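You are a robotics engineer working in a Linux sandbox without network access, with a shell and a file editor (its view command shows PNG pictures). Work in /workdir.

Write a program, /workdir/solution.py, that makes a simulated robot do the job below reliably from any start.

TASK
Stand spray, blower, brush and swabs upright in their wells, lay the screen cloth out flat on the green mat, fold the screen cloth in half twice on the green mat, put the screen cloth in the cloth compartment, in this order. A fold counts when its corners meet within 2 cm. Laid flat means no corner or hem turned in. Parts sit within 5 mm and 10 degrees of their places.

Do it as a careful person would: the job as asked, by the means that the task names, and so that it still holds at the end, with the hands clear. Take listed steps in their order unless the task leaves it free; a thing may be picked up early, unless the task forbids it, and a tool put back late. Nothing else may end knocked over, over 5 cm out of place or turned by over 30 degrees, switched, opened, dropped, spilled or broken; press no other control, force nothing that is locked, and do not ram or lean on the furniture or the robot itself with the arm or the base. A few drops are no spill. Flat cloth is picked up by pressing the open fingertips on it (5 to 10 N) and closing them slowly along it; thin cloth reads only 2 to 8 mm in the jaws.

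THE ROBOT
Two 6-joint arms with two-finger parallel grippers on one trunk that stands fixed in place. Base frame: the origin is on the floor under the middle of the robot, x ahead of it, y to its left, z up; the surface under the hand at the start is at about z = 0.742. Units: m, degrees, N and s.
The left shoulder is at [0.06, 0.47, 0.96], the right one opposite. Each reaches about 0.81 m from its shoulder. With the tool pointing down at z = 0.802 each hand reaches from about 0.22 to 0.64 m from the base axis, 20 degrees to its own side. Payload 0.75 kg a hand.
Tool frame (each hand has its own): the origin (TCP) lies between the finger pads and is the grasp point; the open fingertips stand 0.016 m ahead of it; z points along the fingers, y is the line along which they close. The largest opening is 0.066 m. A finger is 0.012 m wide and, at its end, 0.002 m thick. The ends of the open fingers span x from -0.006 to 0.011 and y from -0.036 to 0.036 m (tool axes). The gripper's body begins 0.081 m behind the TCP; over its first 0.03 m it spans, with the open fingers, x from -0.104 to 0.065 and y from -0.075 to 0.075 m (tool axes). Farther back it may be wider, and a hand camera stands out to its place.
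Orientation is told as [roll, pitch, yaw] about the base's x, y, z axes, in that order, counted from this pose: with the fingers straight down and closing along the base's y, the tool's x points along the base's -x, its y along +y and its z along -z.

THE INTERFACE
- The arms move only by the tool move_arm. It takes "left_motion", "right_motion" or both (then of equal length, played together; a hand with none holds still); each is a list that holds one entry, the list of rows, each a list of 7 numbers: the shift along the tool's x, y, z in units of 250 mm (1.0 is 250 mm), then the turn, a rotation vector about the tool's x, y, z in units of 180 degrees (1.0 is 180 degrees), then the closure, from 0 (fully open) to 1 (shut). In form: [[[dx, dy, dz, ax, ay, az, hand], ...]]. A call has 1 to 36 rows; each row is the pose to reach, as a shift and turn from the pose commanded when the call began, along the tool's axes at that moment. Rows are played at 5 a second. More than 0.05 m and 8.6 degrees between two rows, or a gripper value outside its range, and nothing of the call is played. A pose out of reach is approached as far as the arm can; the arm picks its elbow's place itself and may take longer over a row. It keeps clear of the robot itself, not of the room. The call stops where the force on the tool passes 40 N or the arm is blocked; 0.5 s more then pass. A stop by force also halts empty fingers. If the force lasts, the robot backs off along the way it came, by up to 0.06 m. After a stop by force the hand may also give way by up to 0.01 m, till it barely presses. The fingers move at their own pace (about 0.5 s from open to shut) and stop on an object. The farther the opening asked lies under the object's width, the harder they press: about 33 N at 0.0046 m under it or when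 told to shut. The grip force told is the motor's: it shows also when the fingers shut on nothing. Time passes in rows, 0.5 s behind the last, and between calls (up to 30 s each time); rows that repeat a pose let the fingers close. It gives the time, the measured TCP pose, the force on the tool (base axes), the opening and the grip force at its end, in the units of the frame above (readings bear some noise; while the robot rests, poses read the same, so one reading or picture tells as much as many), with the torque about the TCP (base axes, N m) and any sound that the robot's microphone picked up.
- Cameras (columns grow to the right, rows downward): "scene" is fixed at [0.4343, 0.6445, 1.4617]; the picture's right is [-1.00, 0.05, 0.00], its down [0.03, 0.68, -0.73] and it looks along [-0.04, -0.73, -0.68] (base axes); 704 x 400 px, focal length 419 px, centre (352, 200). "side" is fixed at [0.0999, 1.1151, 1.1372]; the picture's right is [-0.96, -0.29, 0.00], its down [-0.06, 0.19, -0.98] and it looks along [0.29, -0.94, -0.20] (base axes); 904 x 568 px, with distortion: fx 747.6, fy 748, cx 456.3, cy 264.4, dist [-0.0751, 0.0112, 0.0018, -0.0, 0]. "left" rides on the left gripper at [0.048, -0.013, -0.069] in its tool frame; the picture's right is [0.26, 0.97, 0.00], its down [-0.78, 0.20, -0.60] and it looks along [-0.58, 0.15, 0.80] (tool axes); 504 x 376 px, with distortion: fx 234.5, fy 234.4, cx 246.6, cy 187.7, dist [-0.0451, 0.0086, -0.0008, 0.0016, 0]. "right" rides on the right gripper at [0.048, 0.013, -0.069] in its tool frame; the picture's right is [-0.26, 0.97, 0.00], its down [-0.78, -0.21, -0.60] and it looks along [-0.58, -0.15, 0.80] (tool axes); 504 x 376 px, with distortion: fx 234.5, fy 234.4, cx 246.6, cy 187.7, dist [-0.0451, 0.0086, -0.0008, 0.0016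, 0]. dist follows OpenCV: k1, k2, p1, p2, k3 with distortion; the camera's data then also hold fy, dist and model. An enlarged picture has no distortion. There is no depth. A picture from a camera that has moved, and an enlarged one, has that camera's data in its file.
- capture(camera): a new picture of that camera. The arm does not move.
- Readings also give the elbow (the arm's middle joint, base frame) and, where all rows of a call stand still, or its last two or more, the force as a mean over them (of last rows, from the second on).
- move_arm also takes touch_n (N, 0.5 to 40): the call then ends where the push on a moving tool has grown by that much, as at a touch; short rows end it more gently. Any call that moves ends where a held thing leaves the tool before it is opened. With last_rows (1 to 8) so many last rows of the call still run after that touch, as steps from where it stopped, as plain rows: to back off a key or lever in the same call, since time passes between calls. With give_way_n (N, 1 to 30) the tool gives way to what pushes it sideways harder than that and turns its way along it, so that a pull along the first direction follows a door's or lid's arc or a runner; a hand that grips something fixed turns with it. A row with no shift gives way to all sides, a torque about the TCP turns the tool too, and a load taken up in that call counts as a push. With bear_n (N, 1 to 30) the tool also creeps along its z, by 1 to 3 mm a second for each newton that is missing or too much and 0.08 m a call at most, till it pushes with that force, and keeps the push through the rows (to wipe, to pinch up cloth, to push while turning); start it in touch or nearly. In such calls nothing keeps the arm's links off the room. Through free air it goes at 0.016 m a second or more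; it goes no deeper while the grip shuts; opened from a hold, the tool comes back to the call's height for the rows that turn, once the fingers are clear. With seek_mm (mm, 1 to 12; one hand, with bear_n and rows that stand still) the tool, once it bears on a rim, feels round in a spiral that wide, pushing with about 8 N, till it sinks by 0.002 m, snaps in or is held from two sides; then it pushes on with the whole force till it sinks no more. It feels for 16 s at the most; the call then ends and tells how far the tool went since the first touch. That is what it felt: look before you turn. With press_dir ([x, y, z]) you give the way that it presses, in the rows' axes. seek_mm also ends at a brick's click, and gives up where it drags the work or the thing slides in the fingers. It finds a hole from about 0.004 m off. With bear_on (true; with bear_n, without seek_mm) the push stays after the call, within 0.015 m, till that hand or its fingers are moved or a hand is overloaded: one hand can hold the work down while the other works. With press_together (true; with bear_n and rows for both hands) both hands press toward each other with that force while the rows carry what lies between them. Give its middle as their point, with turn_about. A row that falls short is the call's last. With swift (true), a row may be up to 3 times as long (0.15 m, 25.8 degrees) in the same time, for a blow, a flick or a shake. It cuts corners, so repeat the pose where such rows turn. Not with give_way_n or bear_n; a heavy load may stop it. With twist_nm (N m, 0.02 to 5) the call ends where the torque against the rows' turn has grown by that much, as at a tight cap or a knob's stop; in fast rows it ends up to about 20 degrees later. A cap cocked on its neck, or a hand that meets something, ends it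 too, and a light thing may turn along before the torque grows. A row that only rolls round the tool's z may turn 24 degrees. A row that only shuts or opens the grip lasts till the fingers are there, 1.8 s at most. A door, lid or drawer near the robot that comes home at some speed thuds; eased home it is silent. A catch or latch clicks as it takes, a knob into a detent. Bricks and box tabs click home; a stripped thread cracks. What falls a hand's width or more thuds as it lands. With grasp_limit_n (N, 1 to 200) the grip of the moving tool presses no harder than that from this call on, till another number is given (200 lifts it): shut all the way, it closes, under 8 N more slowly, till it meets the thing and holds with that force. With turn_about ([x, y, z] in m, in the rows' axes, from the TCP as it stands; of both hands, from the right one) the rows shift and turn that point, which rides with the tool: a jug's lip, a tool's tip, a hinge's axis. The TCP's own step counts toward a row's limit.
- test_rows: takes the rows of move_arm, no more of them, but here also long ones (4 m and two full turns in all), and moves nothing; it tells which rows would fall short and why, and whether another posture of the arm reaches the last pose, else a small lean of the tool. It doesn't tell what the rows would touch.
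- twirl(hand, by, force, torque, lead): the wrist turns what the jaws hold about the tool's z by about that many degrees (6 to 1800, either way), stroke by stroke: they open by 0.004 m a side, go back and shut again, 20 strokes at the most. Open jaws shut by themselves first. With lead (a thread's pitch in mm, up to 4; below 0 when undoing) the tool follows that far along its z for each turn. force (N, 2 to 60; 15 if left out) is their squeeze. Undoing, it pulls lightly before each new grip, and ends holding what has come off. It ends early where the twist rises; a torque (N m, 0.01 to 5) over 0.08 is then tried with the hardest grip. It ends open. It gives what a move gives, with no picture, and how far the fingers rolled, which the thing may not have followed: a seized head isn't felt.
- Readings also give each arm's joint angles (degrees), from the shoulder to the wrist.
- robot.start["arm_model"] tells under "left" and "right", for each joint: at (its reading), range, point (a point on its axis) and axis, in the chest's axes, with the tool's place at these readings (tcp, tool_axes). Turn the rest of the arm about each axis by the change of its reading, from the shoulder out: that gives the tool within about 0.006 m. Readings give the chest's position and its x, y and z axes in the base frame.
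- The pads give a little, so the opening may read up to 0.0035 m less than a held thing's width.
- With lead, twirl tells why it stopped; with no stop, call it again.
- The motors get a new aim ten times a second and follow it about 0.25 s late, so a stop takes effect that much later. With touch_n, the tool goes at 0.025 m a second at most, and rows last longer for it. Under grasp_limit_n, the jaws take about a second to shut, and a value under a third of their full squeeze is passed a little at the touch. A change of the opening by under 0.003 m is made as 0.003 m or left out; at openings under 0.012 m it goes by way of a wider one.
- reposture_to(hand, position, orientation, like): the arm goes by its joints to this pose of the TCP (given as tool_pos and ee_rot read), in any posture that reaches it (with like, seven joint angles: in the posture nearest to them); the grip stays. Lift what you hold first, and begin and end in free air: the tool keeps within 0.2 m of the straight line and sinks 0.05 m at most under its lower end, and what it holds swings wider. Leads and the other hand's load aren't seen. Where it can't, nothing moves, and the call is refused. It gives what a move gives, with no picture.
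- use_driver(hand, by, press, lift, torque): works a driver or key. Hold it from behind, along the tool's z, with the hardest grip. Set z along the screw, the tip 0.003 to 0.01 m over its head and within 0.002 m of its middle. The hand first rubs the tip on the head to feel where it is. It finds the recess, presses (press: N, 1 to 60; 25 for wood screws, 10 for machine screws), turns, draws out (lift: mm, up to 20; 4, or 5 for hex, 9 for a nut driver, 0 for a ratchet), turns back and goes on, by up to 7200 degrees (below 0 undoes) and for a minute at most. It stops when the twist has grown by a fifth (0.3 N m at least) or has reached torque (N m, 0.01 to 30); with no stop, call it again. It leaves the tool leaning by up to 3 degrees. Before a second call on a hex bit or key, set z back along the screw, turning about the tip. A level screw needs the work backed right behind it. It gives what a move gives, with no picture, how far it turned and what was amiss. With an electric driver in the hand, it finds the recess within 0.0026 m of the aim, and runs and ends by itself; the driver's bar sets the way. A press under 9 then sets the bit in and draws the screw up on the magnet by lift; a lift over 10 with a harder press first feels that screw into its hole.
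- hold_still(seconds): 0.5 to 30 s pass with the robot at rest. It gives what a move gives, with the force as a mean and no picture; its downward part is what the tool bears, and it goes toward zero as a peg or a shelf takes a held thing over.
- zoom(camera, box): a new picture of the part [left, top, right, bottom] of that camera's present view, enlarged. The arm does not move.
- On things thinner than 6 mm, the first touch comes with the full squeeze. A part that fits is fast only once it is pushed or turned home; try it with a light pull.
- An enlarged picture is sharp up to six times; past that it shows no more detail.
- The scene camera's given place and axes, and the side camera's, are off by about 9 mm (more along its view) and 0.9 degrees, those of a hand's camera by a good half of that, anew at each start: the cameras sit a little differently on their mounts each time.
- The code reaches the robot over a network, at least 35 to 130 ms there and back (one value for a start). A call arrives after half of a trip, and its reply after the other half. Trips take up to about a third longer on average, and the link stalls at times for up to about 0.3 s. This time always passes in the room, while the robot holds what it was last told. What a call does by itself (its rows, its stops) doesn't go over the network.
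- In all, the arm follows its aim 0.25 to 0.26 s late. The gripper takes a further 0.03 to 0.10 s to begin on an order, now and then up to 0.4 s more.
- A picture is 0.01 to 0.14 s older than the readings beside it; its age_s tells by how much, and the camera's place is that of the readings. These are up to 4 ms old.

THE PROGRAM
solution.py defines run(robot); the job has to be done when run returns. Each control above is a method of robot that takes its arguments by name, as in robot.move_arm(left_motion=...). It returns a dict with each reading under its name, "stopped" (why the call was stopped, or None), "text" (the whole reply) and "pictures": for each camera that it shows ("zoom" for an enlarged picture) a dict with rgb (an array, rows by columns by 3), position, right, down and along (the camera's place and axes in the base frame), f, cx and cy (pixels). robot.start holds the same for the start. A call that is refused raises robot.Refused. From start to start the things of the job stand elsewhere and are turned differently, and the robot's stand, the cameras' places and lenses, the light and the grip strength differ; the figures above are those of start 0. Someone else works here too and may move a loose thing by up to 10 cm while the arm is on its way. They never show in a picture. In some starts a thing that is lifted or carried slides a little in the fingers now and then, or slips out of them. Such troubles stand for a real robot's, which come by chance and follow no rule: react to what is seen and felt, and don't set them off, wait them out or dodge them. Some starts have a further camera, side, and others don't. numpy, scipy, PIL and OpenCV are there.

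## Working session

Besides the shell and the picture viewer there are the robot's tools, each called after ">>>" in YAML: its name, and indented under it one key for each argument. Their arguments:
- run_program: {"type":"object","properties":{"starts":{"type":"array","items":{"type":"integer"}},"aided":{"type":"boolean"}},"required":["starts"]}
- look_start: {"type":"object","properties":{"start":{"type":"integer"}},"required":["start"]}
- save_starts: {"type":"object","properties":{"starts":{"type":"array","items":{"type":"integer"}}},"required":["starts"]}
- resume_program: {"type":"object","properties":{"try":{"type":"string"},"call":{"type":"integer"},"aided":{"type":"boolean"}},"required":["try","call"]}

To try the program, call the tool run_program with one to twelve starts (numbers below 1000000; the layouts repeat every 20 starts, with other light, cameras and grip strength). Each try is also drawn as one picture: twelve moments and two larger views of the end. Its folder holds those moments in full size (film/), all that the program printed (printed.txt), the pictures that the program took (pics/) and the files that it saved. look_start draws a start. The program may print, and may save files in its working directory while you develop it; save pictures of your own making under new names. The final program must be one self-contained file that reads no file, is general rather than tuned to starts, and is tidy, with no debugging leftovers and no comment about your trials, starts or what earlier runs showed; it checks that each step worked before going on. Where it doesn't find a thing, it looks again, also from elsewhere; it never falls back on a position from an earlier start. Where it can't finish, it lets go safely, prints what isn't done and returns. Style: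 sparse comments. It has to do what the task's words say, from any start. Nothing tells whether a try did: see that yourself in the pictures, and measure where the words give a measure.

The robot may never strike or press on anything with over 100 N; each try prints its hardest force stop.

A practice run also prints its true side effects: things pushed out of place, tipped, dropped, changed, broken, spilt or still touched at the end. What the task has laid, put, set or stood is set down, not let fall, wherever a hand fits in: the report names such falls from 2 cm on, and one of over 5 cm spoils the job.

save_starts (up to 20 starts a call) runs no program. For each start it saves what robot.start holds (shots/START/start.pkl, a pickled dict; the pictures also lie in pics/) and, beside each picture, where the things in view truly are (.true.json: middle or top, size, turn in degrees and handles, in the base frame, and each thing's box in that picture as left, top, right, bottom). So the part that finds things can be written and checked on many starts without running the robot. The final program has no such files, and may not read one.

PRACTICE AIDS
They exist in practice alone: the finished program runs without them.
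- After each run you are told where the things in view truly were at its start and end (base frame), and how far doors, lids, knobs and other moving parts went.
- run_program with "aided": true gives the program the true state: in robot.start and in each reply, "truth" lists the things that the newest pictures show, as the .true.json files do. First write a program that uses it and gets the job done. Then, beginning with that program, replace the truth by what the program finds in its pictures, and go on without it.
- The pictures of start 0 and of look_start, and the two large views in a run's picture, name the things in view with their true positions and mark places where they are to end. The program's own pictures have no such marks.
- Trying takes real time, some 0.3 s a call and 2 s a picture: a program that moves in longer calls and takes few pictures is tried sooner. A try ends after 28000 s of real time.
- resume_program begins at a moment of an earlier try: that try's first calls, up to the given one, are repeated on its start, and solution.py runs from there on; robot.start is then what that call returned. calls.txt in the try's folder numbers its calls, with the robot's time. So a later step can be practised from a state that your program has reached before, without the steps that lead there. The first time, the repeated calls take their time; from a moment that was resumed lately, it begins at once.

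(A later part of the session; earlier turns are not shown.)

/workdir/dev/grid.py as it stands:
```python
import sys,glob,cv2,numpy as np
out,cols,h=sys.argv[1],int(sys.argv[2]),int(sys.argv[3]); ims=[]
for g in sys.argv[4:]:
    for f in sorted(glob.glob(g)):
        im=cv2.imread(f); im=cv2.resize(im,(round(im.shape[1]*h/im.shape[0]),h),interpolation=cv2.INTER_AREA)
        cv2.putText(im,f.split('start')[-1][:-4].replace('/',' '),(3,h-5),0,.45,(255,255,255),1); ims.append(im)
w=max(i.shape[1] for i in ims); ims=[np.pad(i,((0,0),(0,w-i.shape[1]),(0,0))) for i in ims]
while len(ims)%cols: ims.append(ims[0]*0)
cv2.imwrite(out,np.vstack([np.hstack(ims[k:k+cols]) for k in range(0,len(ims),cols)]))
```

```bash
cd /workdir; grep -a "hover" runs/120_start119/log.txt | cut -c1-200; cat src/d_items.py; ls runs/120_start119/pics | sed -n 1,60p | tr '\n' ' '
```

```text
n01_hover spray c 71 t 159.5 w 323 foot [513.3 178.4 740.7] axis [0. 0.] r 0.8  true [0.516, 0.181, 0.799] 0 gap [0.066, 0.066]
n02_hover spray c 95 t 248.3 w 494 foot [513.3 178.6 740.7] axis [0. 0.] r 0.82  true [0.516, 0.181, 0.799] 0 gap [0.066, 0.066]
n03_hover spray c 119 t 332.0 w 644 foot [513.2 179.6 740.9] axis [0. 0.] r 0.84  true [0.516, 0.181, 0.799] 0 gap [0.066, 0.066]
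n04_hover spray c 143 t 422.4 w 794 foot [512.4 178.6 741.1] axis [0. 0.] r 0.81  true [0.516, 0.181, 0.799] 0 gap [0.066, 0.066]
n05_hover spray c 167 t 511.2 w 940 foot [510.8 182.7 742. ] axis [0. 0.] r 0.32  true [0.516, 0.181, 0.799] 0 gap [0.066, 0.066]
n06_hover spray c 191 t 598.4 w 1079 foot [512.9 178.8 740.7] axis [0. 0.] r 0.81  true [0.516, 0.181, 0.799] 0 gap [0.066, 0.066]
n07_hover spray c 215 t 687.0 w 1225 foot [509.4 182.5 740.9] axis [0. 0.] r 0.47  true [0.516, 0.181, 0.799] 0 gap [0.066, 0.066]
n08_hover spray c 239 t 769.7 w 1353 foot [505.2 193.1 741. ] axis [0. 0.] r 0.16  true [0.516, 0.181, 0.799] 0 gap [0.066, 0.066]
n09_hover spray c 263 t 845.9 w 1477 foot [500.2 183.6 741.6] axis [0. 0.] r 0.21  true [0.516, 0.181, 0.799] 0 gap [0.066, 0.066]
n10_hover spray c 287 t 929.4 w 1603 foot [512.9 184.9 742.6] axis [0. 0.] r 0.47  true [0.516, 0.181, 0.799] 0 gap [0.066, 0.066]
n11_hover spray c 311 t 1017.6 w 1741 foot [513.2 179.  740.8] axis [0. 0.] r 0.82  true [0.516, 0.181, 0.799] 0 gap [0.066, 0.066]
n12_hover spray c 335 t 1100.1 w 1879 foot [511.1 178.5 740.9] axis [0. 0.] r 0.74  true [0.516, 0.181, 0.799] 0 gap [0.066, 0.066]
# ---------------------------------------------------------------- seeing the items and the case

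CASE_Z = 0.768
FLOOR_Z = 0.744
CASE_SIZE = (0.27, 0.204)
COMPARTMENT = (-0.034, 0.0)
COMPARTMENT_SIZE = 0.195
# Ratings from which a match is likely and sure.
LIKELY, SURE = 0.45, 0.65


def cylindrical(radii, angles, heights):
    return np.stack(np.broadcast_arrays(radii * np.cos(angles), radii * np.sin(angles), heights), -1)


def upright_to(axis):
    """The smallest rotation that takes the vertical to this axis."""
    across = np.cross(UP, axis)
    return rotation(unit(across) * np.arctan2(norm(across), axis[2]))


def shifts(ways, spreads):
    return np.c_[np.reshape(ways, (-1, 3)) * np.reshape(spreads, (-1, 1)), np.zeros((np.size(ways) // 3, 3))]


def turns(axes, degrees):
    return np.roll(shifts(axes, np.radians(degrees)), 3, 1)


def snap(view, pixels, normals, reach):
    """Moves pixels along their normals to the clearest edge in reach, and tells which found one."""
    step = max(reach / 12, 0.4)
    offsets = np.arange(-14, 15) * step
    lines = pixels[:, None] + offsets[:, None] * normals[:, None]
    profile = np.stack([sample(channel, lines) for channel in view.logs(round(max(0.7, step / 2), 1))], -1)
    change = np.nan_to_num(norm(profile[:, 4:] - profile[:, :-4]))
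    weighted = change * np.exp(-(offsets[2:-2] / reach) ** 2)
    best = 1 + weighted[:, 1:-1].argmax(1)
    before, peak, after = (change[np.arange(len(best)), best + k] for k in (-1, 0, 1))
    between = np.clip((before - after) / np.minimum(2 * (before + after - 2 * peak), -1e-6), -1, 1)
    return (pixels + (offsets[best + 2] + step * between)[:, None] * normals,
            (peak > 0.09) & (peak >= np.maximum(before, after)))


def climb(rate, count):
    """The best of ever closer tries around zero; rate takes the tries and the blur that suits their spread."""
    best, random = np.zeros(count), np.random.default_rng(0)
    for spread, blur in ((1.0, 0.003), (0.4, 0.0015), (0.15, 0.0008)):
        tries = np.r_[[best], best + spread * random.normal(size=(300, count))]
        best = tries[(rate(tries, blur) - 0.01 * (tries ** 2).sum(1)).argmax()]
    return best


def settle_on_edges(x, views, model, placed):
    """Refines x so that the model's edges, given as points and picture normals, lie on those seen."""
    def misses(x):
        return np.concatenate([((view.project(placed(x, local)) - pixels) * normals).sum(1) / slack
                               for view, local, pixels, normals, slack in matches] + [x])

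    for reach in (0.003, 0.002, 0.0012):
        matches = []
        for view in views:
            local, normals = model(x, view)
            span = reach * view.scale(placed(x, np.zeros((1, 3)))[0])
            pixels, found = snap(view, view.project(placed(x, local)), normals, max(span, 2.5))
            matches.append((view, local[found], pixels[found], normals[found], max(span / 2.5, 0.8)))
        x = least_squares(misses, x, loss="cauchy", max_nfev=12).x
    return x


class Item:
    """A turned part. Its outline gives height and radius in mm; the marked rings of it show as edges."""

    def __init__(self, name, outline, marked, coloured, colour, grip, well):
        self.name, self.marked, self.coloured, self.colour = name, marked, coloured, np.array(colour)
        self.heights, self.radii = np.array(outline, float).T / 1000
        self.height, self.radius, self.grip = self.heights[-1], self.radii.max(), grip
        self.width = 2 * self.radius_at(grip - 0.008)
        self.well, self.well_radius = np.array(well[:2]), well[2]
        self.middle = (self.heights[min(coloured)] + self.heights[max(coloured) + 1]) / 2
        self.foot, self.axis, self.sure, self.packed = None, UP, False, False

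    def radius_at(self, heights):
        return np.interp(heights, self.heights, self.radii, left=-1, right=-1)

    def surface(self, foot, axis, step=0.007):
        heights, angles = np.meshgrid(np.arange(0.001, self.height, step), np.arange(0, 2 * np.pi, step / self.radius))
        return foot + cylindrical(self.radius_at(heights), angles, heights).reshape(-1, 3) @ upright_to(axis).T

    def hides(self, local, eye):
        """Whether the item is in the way between the eye and these points, both in its own frame."""
        path = local[:, None] + unit(eye - local)[:, None] * np.linspace(0.001, 0.16, 60)[:, None]
        return (norm(path[..., :2]) < self.radius_at(path[..., 2]) - 0.0004).any(1)

    def edges(self, foot, axis, view):
        """The visible points of its outline and rings, in its own frame, and their normals in the picture."""
        frame = upright_to(axis)
        eye = (view.position - foot) @ frame
        heights = np.arange(0.002, self.height - 0.001, 0.003)
        radii = self.radius_at(heights)
        slopes = (self.radius_at(heights + 0.0005) - radii) / 0.0005
        cosine = (radii + slopes * (eye[2] - heights)) / max(norm(eye[:2]), 1e-4)
        heights, radii, slopes, cosine = (a[abs(cosine) < 0.97] for a in (heights, radii, slopes, cosine))
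        sides = np.radians(bearing(eye)) + np.outer((1, -1), np.arccos(cosine))
        pairs = [(cylindrical(radii, angles, heights), cylindrical(radii + 0.001 * slopes, angles, heights + 0.001))
                 for angles in sides]
        for k in self.marked:
            angles = np.arange(0, 2 * np.pi, 0.003 / self.radii[k])
            rises = np.diff(self.radii)[k - 1:k + 1] / np.diff(self.heights)[k - 1:k + 1]
            if len(rises) == 2 and rises[0] > rises[1] > -1 and {k - 1, k} <= set(self.coloured):
                fronts = (norm(eye[:2]) * np.cos(angles - np.radians(bearing(eye)))[:, None]
                          > self.radii[k] + rises * (eye[2] - self.heights[k]))
                angles = angles[fronts[:, 0] != fronts[:, 1]]
            pairs.append([cylindrical(self.radii[k], angles + turn, self.heights[k]) for turn in (0, 0.05)])
        local, beside = (np.concatenate(part) for part in zip(*pairs))
        points = foot + local @ frame.T
        normals = left_of(unit(view.project(foot + beside @ frame.T) - view.project(points)))
        seen = view.shows(points) & ~self.hides(local, eye)
        return local[seen], normals[seen]

    def skin(self, foot, axis, view):
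        """Visible points on and beside it, in its own frame, and which of them should have its colour."""
        frame = upright_to(axis)
        local, eye = self.surface(np.zeros(3), UP, 0.005), (view.position - foot) @ frame
        local = local[(unit(local[:, :2]) * unit(eye[:2] - local[:, :2])).sum(1) > 0.35]
        local = local[~self.hides(local, eye)]
        beside = cylindrical(self.radius + 0.008, np.radians(bearing(eye) + np.array([[-100], [100]])),
                             np.linspace(0, self.height, 16)).reshape(-1, 3)
        coloured = np.r_[np.isin(np.searchsorted(self.heights, local[:, 2]) - 1, self.coloured), [False] * len(beside)]
        local = np.r_[local, beside]
        seen = view.shows(foot + local @ frame.T)
        return local[seen], coloured[seen]

    def mask(self, view):
        if self.name not in view.cache:
            _, red, blue = view.colours(0.7)
            way = unit(self.colour)
            along, across = red * way[0] + blue * way[1], red * way[1] - blue * way[0]
            view.cache[self.name] = np.float32((along > 0.42 * norm(self.colour)) & (abs(across) < 0.08 + 0.3 * along))
        return view.cache[self.name]

    def ratings(self, feet, axes, views, blur):
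        """How well the colours and the edges seen suit it at these places, which lie close together; up to 1."""
        frames = np.array([upright_to(axis).T for axis in axes])
        sums, counts = np.zeros((3, len(feet))), np.array([8, 8, 15])
        for view in views:
            size = round(max(0.8, blur * view.scale(feet[0])), 1)
            local, coloured = self.skin(feet[0], axes[0], view)
            hits = sample(cv2.GaussianBlur(self.mask(view), (0, 0), size), view.project(feet[:, None] + local @ frames), 0)
            local, normals = self.edges(feet[0], axes[0], view)
            pixels = view.project(feet[:, None] + local @ frames)
            step = norm(np.stack([np.nan_to_num(sample(c, pixels + size * normals) - sample(c, pixels - size * normals))
                                  for c in view.logs(size)], -1))
            sums += [hits[:, coloured].sum(1), hits[:, ~coloured].sum(1), (step / (step + 0.2)).sum(1)]
            counts += [coloured.sum(), (~coloured).sum(), len(local)]
        colour, stray, edges = sums / counts[:, None]
        return (colour - stray + 2 * edges) / 2.2

    def fit(self, foot, axis, views, freedom, trust=0.0):
        """Its rating, foot and axis as seen. Freedom has rows of (shift, turn) that it may well be off by."""
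        def moved(x):
            change = x @ freedom
            along = Rotation.from_rotvec(change[..., 3:]).apply(axis)
            return foot + change[..., :3] + self.grip * (axis - along), along

        def placed(x, local):
            start, along = moved(x)
            return start + local @ upright_to(along).T

        starts = np.zeros(len(freedom)), climb(lambda tries, blur: self.ratings(*moved(tries), views, blur), len(freedom))
        ends = np.array([settle_on_edges(x, views, lambda x, view: self.edges(*moved(x), view), placed) for x in starts])
        ratings = np.array([self.ratings(*moved(x[None]), views, 0.0008)[0] for x in ends])
        best = np.argmax(ratings - 0.01 * (ends ** 2).sum(1) + [trust, 0])
        return ratings[best], *moved(ends[best])

    def on_table(self, foot, axis, views, spread=0.009):
        freedom = [shifts(np.eye(3), (spread, spread, 0.003))]
        if axis[2] < 0.9:
            freedom.append(turns([UP, np.cross(UP, axis)], (10, 2)))
        return self.fit(foot, axis, views, np.vstack(freedom))

    def find(self, views):
        """The best rating, foot and axis among the places, standing or else lying, where its colour shows."""
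        patches = [(view, np.argwhere(part).mean(0)[::-1]) for view in views
                   for part in blobs(morph(self.mask(view), cv2.MORPH_OPEN, 3), 12)[:6]]
        found = [(0.0, None, UP)]
        for axes, height, count in (([UP], self.middle, 2), ([at(towards(a), 0) for a in range(0, 360, 24)], self.radius, 4)):
            middles = [view.on_plane(pixel, TABLE_Z + height) for view, pixel in patches]
            places = [(middle - self.middle * axis, axis) for middle in middles for axis in axes
                      if 0.22 < middle[0] < 0.85 and -0.75 < middle[1] < 0.6]
            places.sort(key=lambda place: -self.ratings(place[0][None], place[1][None], views, 0.003)[0])
            found += [self.on_table(*place, views) for place in places[:count]]
            if any(place[0] > SURE for place in found):
                break
        log("find", self.name, [(round(float(f[0]), 2), f[1], f[2]) for f in found[1:]])
        return max(found, key=lambda place: place[0])


def kit():
    return [
        Item("spray", [(0, 15.5), (1.5, 17), (20, 17), (70, 17), (77, 17), (86, 9.4), (98, 9.4), (98.1, 8), (117, 8),
                       (118, 7)], (1, 2, 3, 4, 8), (2,), (-0.66, 0.42), 0.066, (0.1013, 0.0748, 0.0178)),
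        Item("blower", [(0, 14), (6, 19.5), (20, 23), (50, 23), (68, 18), (78, 9), (82, 8), (82.1, 6.6), (125, 2)],
             (1, 2, 3, 4, 7, 8), range(7), (1.1, -0.1), 0.050, (0.1013, 0.0179, 0.0238)),
        Item("brush", [(0, 9.5), (1, 10.5), (66, 10.5), (66.1, 9.7), (78, 9.7), (80, 8.2), (98, 11.4), (108, 9.2), (111, 3)],
             (1, 3, 4, 5, 7), (1,), (-0.24, 0.54), 0.056, (0.1013, -0.0342, 0.0113)),
        Item("swabs", [(0, 12), (1, 13), (29, 13.1), (54, 13.1), (73, 13), (73.5, 14), (85, 14), (88, 11)],
             (1, 2, 3, 5, 6), (1, 3), (-0.52, -0.46), 0.058, (0.1013, -0.0783, 0.0138)),
    ]


class Case(Rectangle):
    """The top of the kit case."""

    def __init__(self, centre, yaw, z=CASE_Z):
        super().__init__(centre, yaw, CASE_SIZE)
        self.z = z

    @classmethod
    def rough(cls, view, loose, packed):
        """The place that best suits its outline, the loose items' wells and the packed items' colours."""
        grid = Raster((0.15, -0.85), (0.8, -0.1), 0.0025)
        light = gaussian_filter(grid.warp(view, view.colours()[0], CASE_Z), 1.3)
        slope = np.dstack(np.gradient(light)) * view.shows(np.dstack([grid.xy, np.full(grid.shape, CASE_Z)]))[..., None]
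        slope = np.float32(slope / np.maximum(norm(slope), 0.06)[..., None])
        spots = [gaussian_filter(grid.warp(view, item.mask(view), FLOOR_Z + 0.04), 2) * grid.warp(view, item.mask(view), FLOOR_Z + 0.06)
                 for item in packed]
        found = []
        for yaw in range(-44, 45, 2):
            case, template = cls((0, 0), yaw), np.zeros((141, 141, 2))
            local, ways = case.rims(loose, True)
            np.add.at(template, tuple(np.round(case.point(local[:, :2]) / grid.step + 70).astype(int).T), ways[:, :2] @ case.axes)
            score = sum(cv2.filter2D(slope[..., k], -1, template[..., k], borderType=cv2.BORDER_CONSTANT) for k in (0, 1))
            for item, spot in zip(packed, spots):
                score += 40 * sample(spot, grid.cells(grid.xy + case.point(item.well)), 0)
            found.append((score.max(), yaw, grid.xy[np.unravel_index(score.argmax(), grid.shape)]))
        _, yaw, centre = max(found, key=lambda place: place[0])
        return cls(centre, yaw)

    def well(self, item):
        return at(self.point(item.well), self.z)

    def rims(self, items, outline):
        """Points on the rims of these items' wells, and on its outline, each with the way to the lighter side."""
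        rims = []
        for item in items:
            ways = towards(np.arange(0, 360, 0.12 / item.well_radius)).T
            rims.append((item.well + item.well_radius * ways, ways))
        if outline:
            corners = Rectangle((0, 0), 0, self.size).corners()
            rims += [(np.linspace(a, b, 30)[1:-1], np.tile(left_of(unit(a - b)), (28, 1)))
                     for a, b in zip(corners, np.roll(corners, -1, 0))]
        return [np.pad(np.concatenate(part), ((0, 0), (0, 1))) for part in zip(*rims)]

    def fit(self, view, items, spreads, others=(), outline=False):
        """The case moved onto the rims seen, and its rating. Spreads are those of x, y, z and yaw."""
        def placed(x, local):
            change = (x * spreads)[..., None, :]
            cosine, sine = towards(self.yaw + change[..., 3])
            u, v = (local[:, :2] - pivot).T
            turned = np.stack([cosine * u - sine * v, sine * u + cosine * v, 0 * sine * u], -1)
            return at(self.point(pivot), self.z) + change[..., :3] + turned

        def rate(tries, blur):
            light = view.colours(round(max(0.8, 0.6 * blur * view.scale(points.mean(0))), 1))[0]
            outer, inner = (sample(light, view.project(placed(tries, local + k * blur * ways))) for k in (1, -1))
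            return np.clip(np.nan_to_num(outer - inner) / 0.35, -1, 1).sum(1) / (len(local) + 8)

        def model(x, view):
            along = view.project(placed(x, local + 0.001 * np.cross(UP, ways))) - view.project(placed(x, local))
            return local, left_of(unit(along))

        local, ways = self.rims(items, outline)
        pivot = local[:, :2].mean(0)
        points = placed(np.zeros(4), local)
        seen = view.shows(points)
        for item in others:
            frame = upright_to(item.axis)
            seen &= ~item.hides((points - item.foot) @ frame, (view.position - item.foot) @ frame)
        local, ways = local[seen], ways[seen]
        x = settle_on_edges(climb(rate, 4), [view], model, placed)
        middle = placed(x, np.zeros((1, 3)))[0]
        return Case(middle[:2], self.yaw + x[3] * spreads[3], middle[2]), rate(x[None], 0.001)[0]

    def fit_items(self, view, items):
        """The case moved onto these items as they stand in their wells, and its rating."""
        fits = [item.fit(at(self.well(item), FLOOR_Z), UP, [view], shifts(np.eye(3), (0.007, 0.007, 0.0005))) for item in items]
        log("items", [(round(float(f[0]), 2), f[1]) for f in fits])
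        found = [(self, 0.0)]
        for group in itertools.combinations(zip(items, fits), len(items) - 1):
            wells, feet = np.array([(item.well, fit[1][:2]) for item, fit in group]).swapaxes(0, 1)
            case = Case((0, 0), bearing(feet[0] - feet[-1]) - bearing(wells[0] - wells[-1]))
            case.centre = (feet - case.point(wells)).mean(0)
            found.append((case, min(fit[0] for _, fit in group) + 0.1 - 30 * norm(feet - case.point(wells)).max()))
        return max(found, key=lambda place: place[1])
000_left.json 000_left.png 000_right.json 000_right.png 000_scene.json 000_scene.png 000_side.json 000_side.png 006_scene.json 006_scene.png 008_right.json 008_right.png 011_right.json 011_right.png 013_right.json 013_right.png 015_right.json 015_right.png 018_right.json 018_right.png 020_right.json 020_right.png 023_right.json 023_right.png 025_right.json 025_right.png 028_right.json 028_right.png 030_right.json 030_right.png 034_left.json 034_left.png 037_left.json 037_left.png 039_left.json 039_left.png 042_left.json 042_left.png 044_left.json 044_left.png 046_left.json 046_left.png 049_left.json 049_left.png 052_left.json 052_left.png 054_left.json 054_left.png 057_left.json 057_left.png 059_scene.json 059_scene.png 060_zoom.json 060_zoom.png 062_right.json 062_right.png 065_left.json 065_left.png 066_scene.json 066_scene.png 
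```

```bash
cd /workdir; grep -a -n "n51_\|n52_\|n53_\|n54_\|stopped\|LOST\|note:" runs/120_start118/log.txt | sed -n 1,60p | cut -c1-330
```

```text
148:   [343] move_arm stopped: stopped in row 4 (left hand): the held thing left the tool; the commanded pose is now the measured one
174:n51_look c 417 t 837.5 w 1893 [[0.459, 0.05, 0.743], [0.454, -0.246, 0.743], [0.462, -0.247, 0.751], [0.465, 0.046, 0.743]] 0.5 STRIP [6, -4, 0]=7 [8, -1, 8]=11 [0.066, 0.066] ('area 0.500', [0.149, 0.3])
179:n52_scooped c 426 t 854.2 w 1928 [[0.459, 0.043, 0.743], [0.425, -0.236, 0.754], [0.454, -0.231, 0.789], [0.465, 0.039, 0.743]] 0.47 STRIP [6, -4, 0]=7 [29, 5, 35]=45 [0.066, 0.0032] 
180:   [427] move_arm stopped: stopped in row 13 (right hand): the force on the tool passed its limit at 40 N (the readings are from after the stop); the commanded pose is now the measured one
181:LOST ['File line 2200, in work', 'File line 2144, in fold_second', 'File line 1781, in carry']
182:n53_look c 437 t 869.4 w 1972 [[0.458, 0.039, 0.743], [0.43, -0.251, 0.743], [0.503, -0.215, 0.744], [0.463, 0.033, 0.743]] 0.45  [0.066, 0.0656] ('area 0.435', [0.151, 0.303])
189:   [451] move_arm stopped: stopped in row 20 (left hand): the force on the tool passed its limit at 40 N (the readings are from after the stop); the commanded pose is now the measured one
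190:LOST ['File line 2086, in <genexpr>', 'File line 1908, in draw_out', 'File line 1781, in carry']
191:n54_look c 461 t 915.1 w 2093 [[0.407, -0.023, 0.743], [0.449, -0.238, 0.743], [0.488, -0.091, 0.754], [0.479, 0.083, 0.742]] 0.37  [0.066, 0.0656] ('area 0.360', [0.135, 0.332])
196:   [468] move_arm stopped: stopped in row 4 (right hand): the held thing left the tool; the commanded pose is now the measured one
201:   [481] move_arm stopped: stopped in row 4 (right hand): the force on the tool passed its limit at 40 N (the readings are from after the stop); the commanded pose is now the measured one
202:LOST ['File line 2086, in <genexpr>', 'File line 1908, in draw_out', 'File line 1781, in carry']
209:   [501] move_arm stopped: stopped in row 12 (left hand): the force on the tool passed its limit at 40 N (the readings are from after the stop); the commanded pose is now the measured one
210:LOST ['File line 2086, in <genexpr>', 'File line 1908, in draw_out', 'File line 1781, in carry']
216:   [520] move_arm stopped: stopped in row 8 (right hand): the force on the tool passed its limit at 40 N (the readings are from after the stop); the commanded pose is now the measured one
217:LOST ['File line 2086, in <genexpr>', 'File line 1908, in draw_out', 'File line 1781, in carry']
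224:   [544] move_arm stopped: stopped in row 3 (right hand): the force on the tool passed its limit at 40 N (the readings are from after the stop); the commanded pose is now the measured one
225:LOST ['File line 2086, in <genexpr>', 'File line 1908, in draw_out', 'File line 1781, in carry']
231:   [568] move_arm stopped: stopped in row 9 (right hand): the held thing left the tool; the commanded pose is now the measured one
232:LOST ['File line 2086, in <genexpr>', 'File line 1908, in draw_out', 'File line 1781, in carry']
239:   [584] move_arm stopped: stopped in row 4 (right hand): the force on the tool passed its limit at 40 N (the readings are from after the stop); the commanded pose is now the measured one
240:LOST ['File line 2086, in <genexpr>', 'File line 1908, in draw_out', 'File line 1781, in carry']
247:   [606] move_arm stopped: stopped in row 14 (left hand): the force on the tool passed its limit at 40 N (the readings are from after the stop); the commanded pose is now the measured one
248:LOST ['File line 2086, in <genexpr>', 'File line 1908, in draw_out', 'File line 1781, in carry']
255:   [627] move_arm stopped: stopped in row 4 (right hand): the force on the tool passed its limit at 41 N (the readings are from after the stop); the commanded pose is now the measured one
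256:LOST ['File line 2086, in <genexpr>', 'File line 1908, in draw_out', 'File line 1781, in carry']
```

```bash
cd /workdir; sed -n 1,400p runs/120_start118/calls.txt | tail -3 | cut -c1-300; sed -n 420,460p runs/120_start118/calls.txt | cut -c1-250; cat runs/120_start118/printed.txt | head -20; python3 dev/grid.py /tmp/g.png 3 400 runs/120_start119/pics/065_left.png runs/120_start119/pics/066_scene.png runs/120_start119/n01_hover_spray.png runs/120_start118/n52_*.png runs/120_start118/n53_*.png runs/120_start118/n54*.png
```

```text
398 797.9 s move_arm
399 799.2 s move_arm
400 806.4 s move_arm
420 845.3 s capture
421 847.4 s move_arm
422 848.5 s move_arm
423 849.7 s move_arm
424 852.5 s move_arm
425 854.2 s move_arm
426 854.3 s zoom
427 857.6 s move_arm
428 859.0 s move_arm
429 859.9 s reposture_to
430 861.8 s move_arm
431 863.5 s move_arm
432 864.8 s move_arm
433 865.8 s move_arm
434 869.4 s move_arm
435 869.5 s capture
436 869.7 s capture
437 869.8 s zoom
438 874.2 s move_arm
439 876.9 s move_arm
440 877.0 s capture
441 879.1 s move_arm
442 880.6 s move_arm
443 882.0 s move_arm
444 883.5 s move_arm
445 885.0 s move_arm
446 886.0 s move_arm
447 887.2 s move_arm
448 894.3 s move_arm
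449 895.8 s move_arm
450 897.4 s move_arm
451 902.0 s move_arm
452 903.5 s move_arm
453 904.3 s reposture_to
454 908.0 s move_arm
455 909.6 s move_arm
456 910.9 s move_arm
457 912.0 s move_arm
458 915.1 s move_arm
459 915.3 s capture
460 915.6 s capture
```

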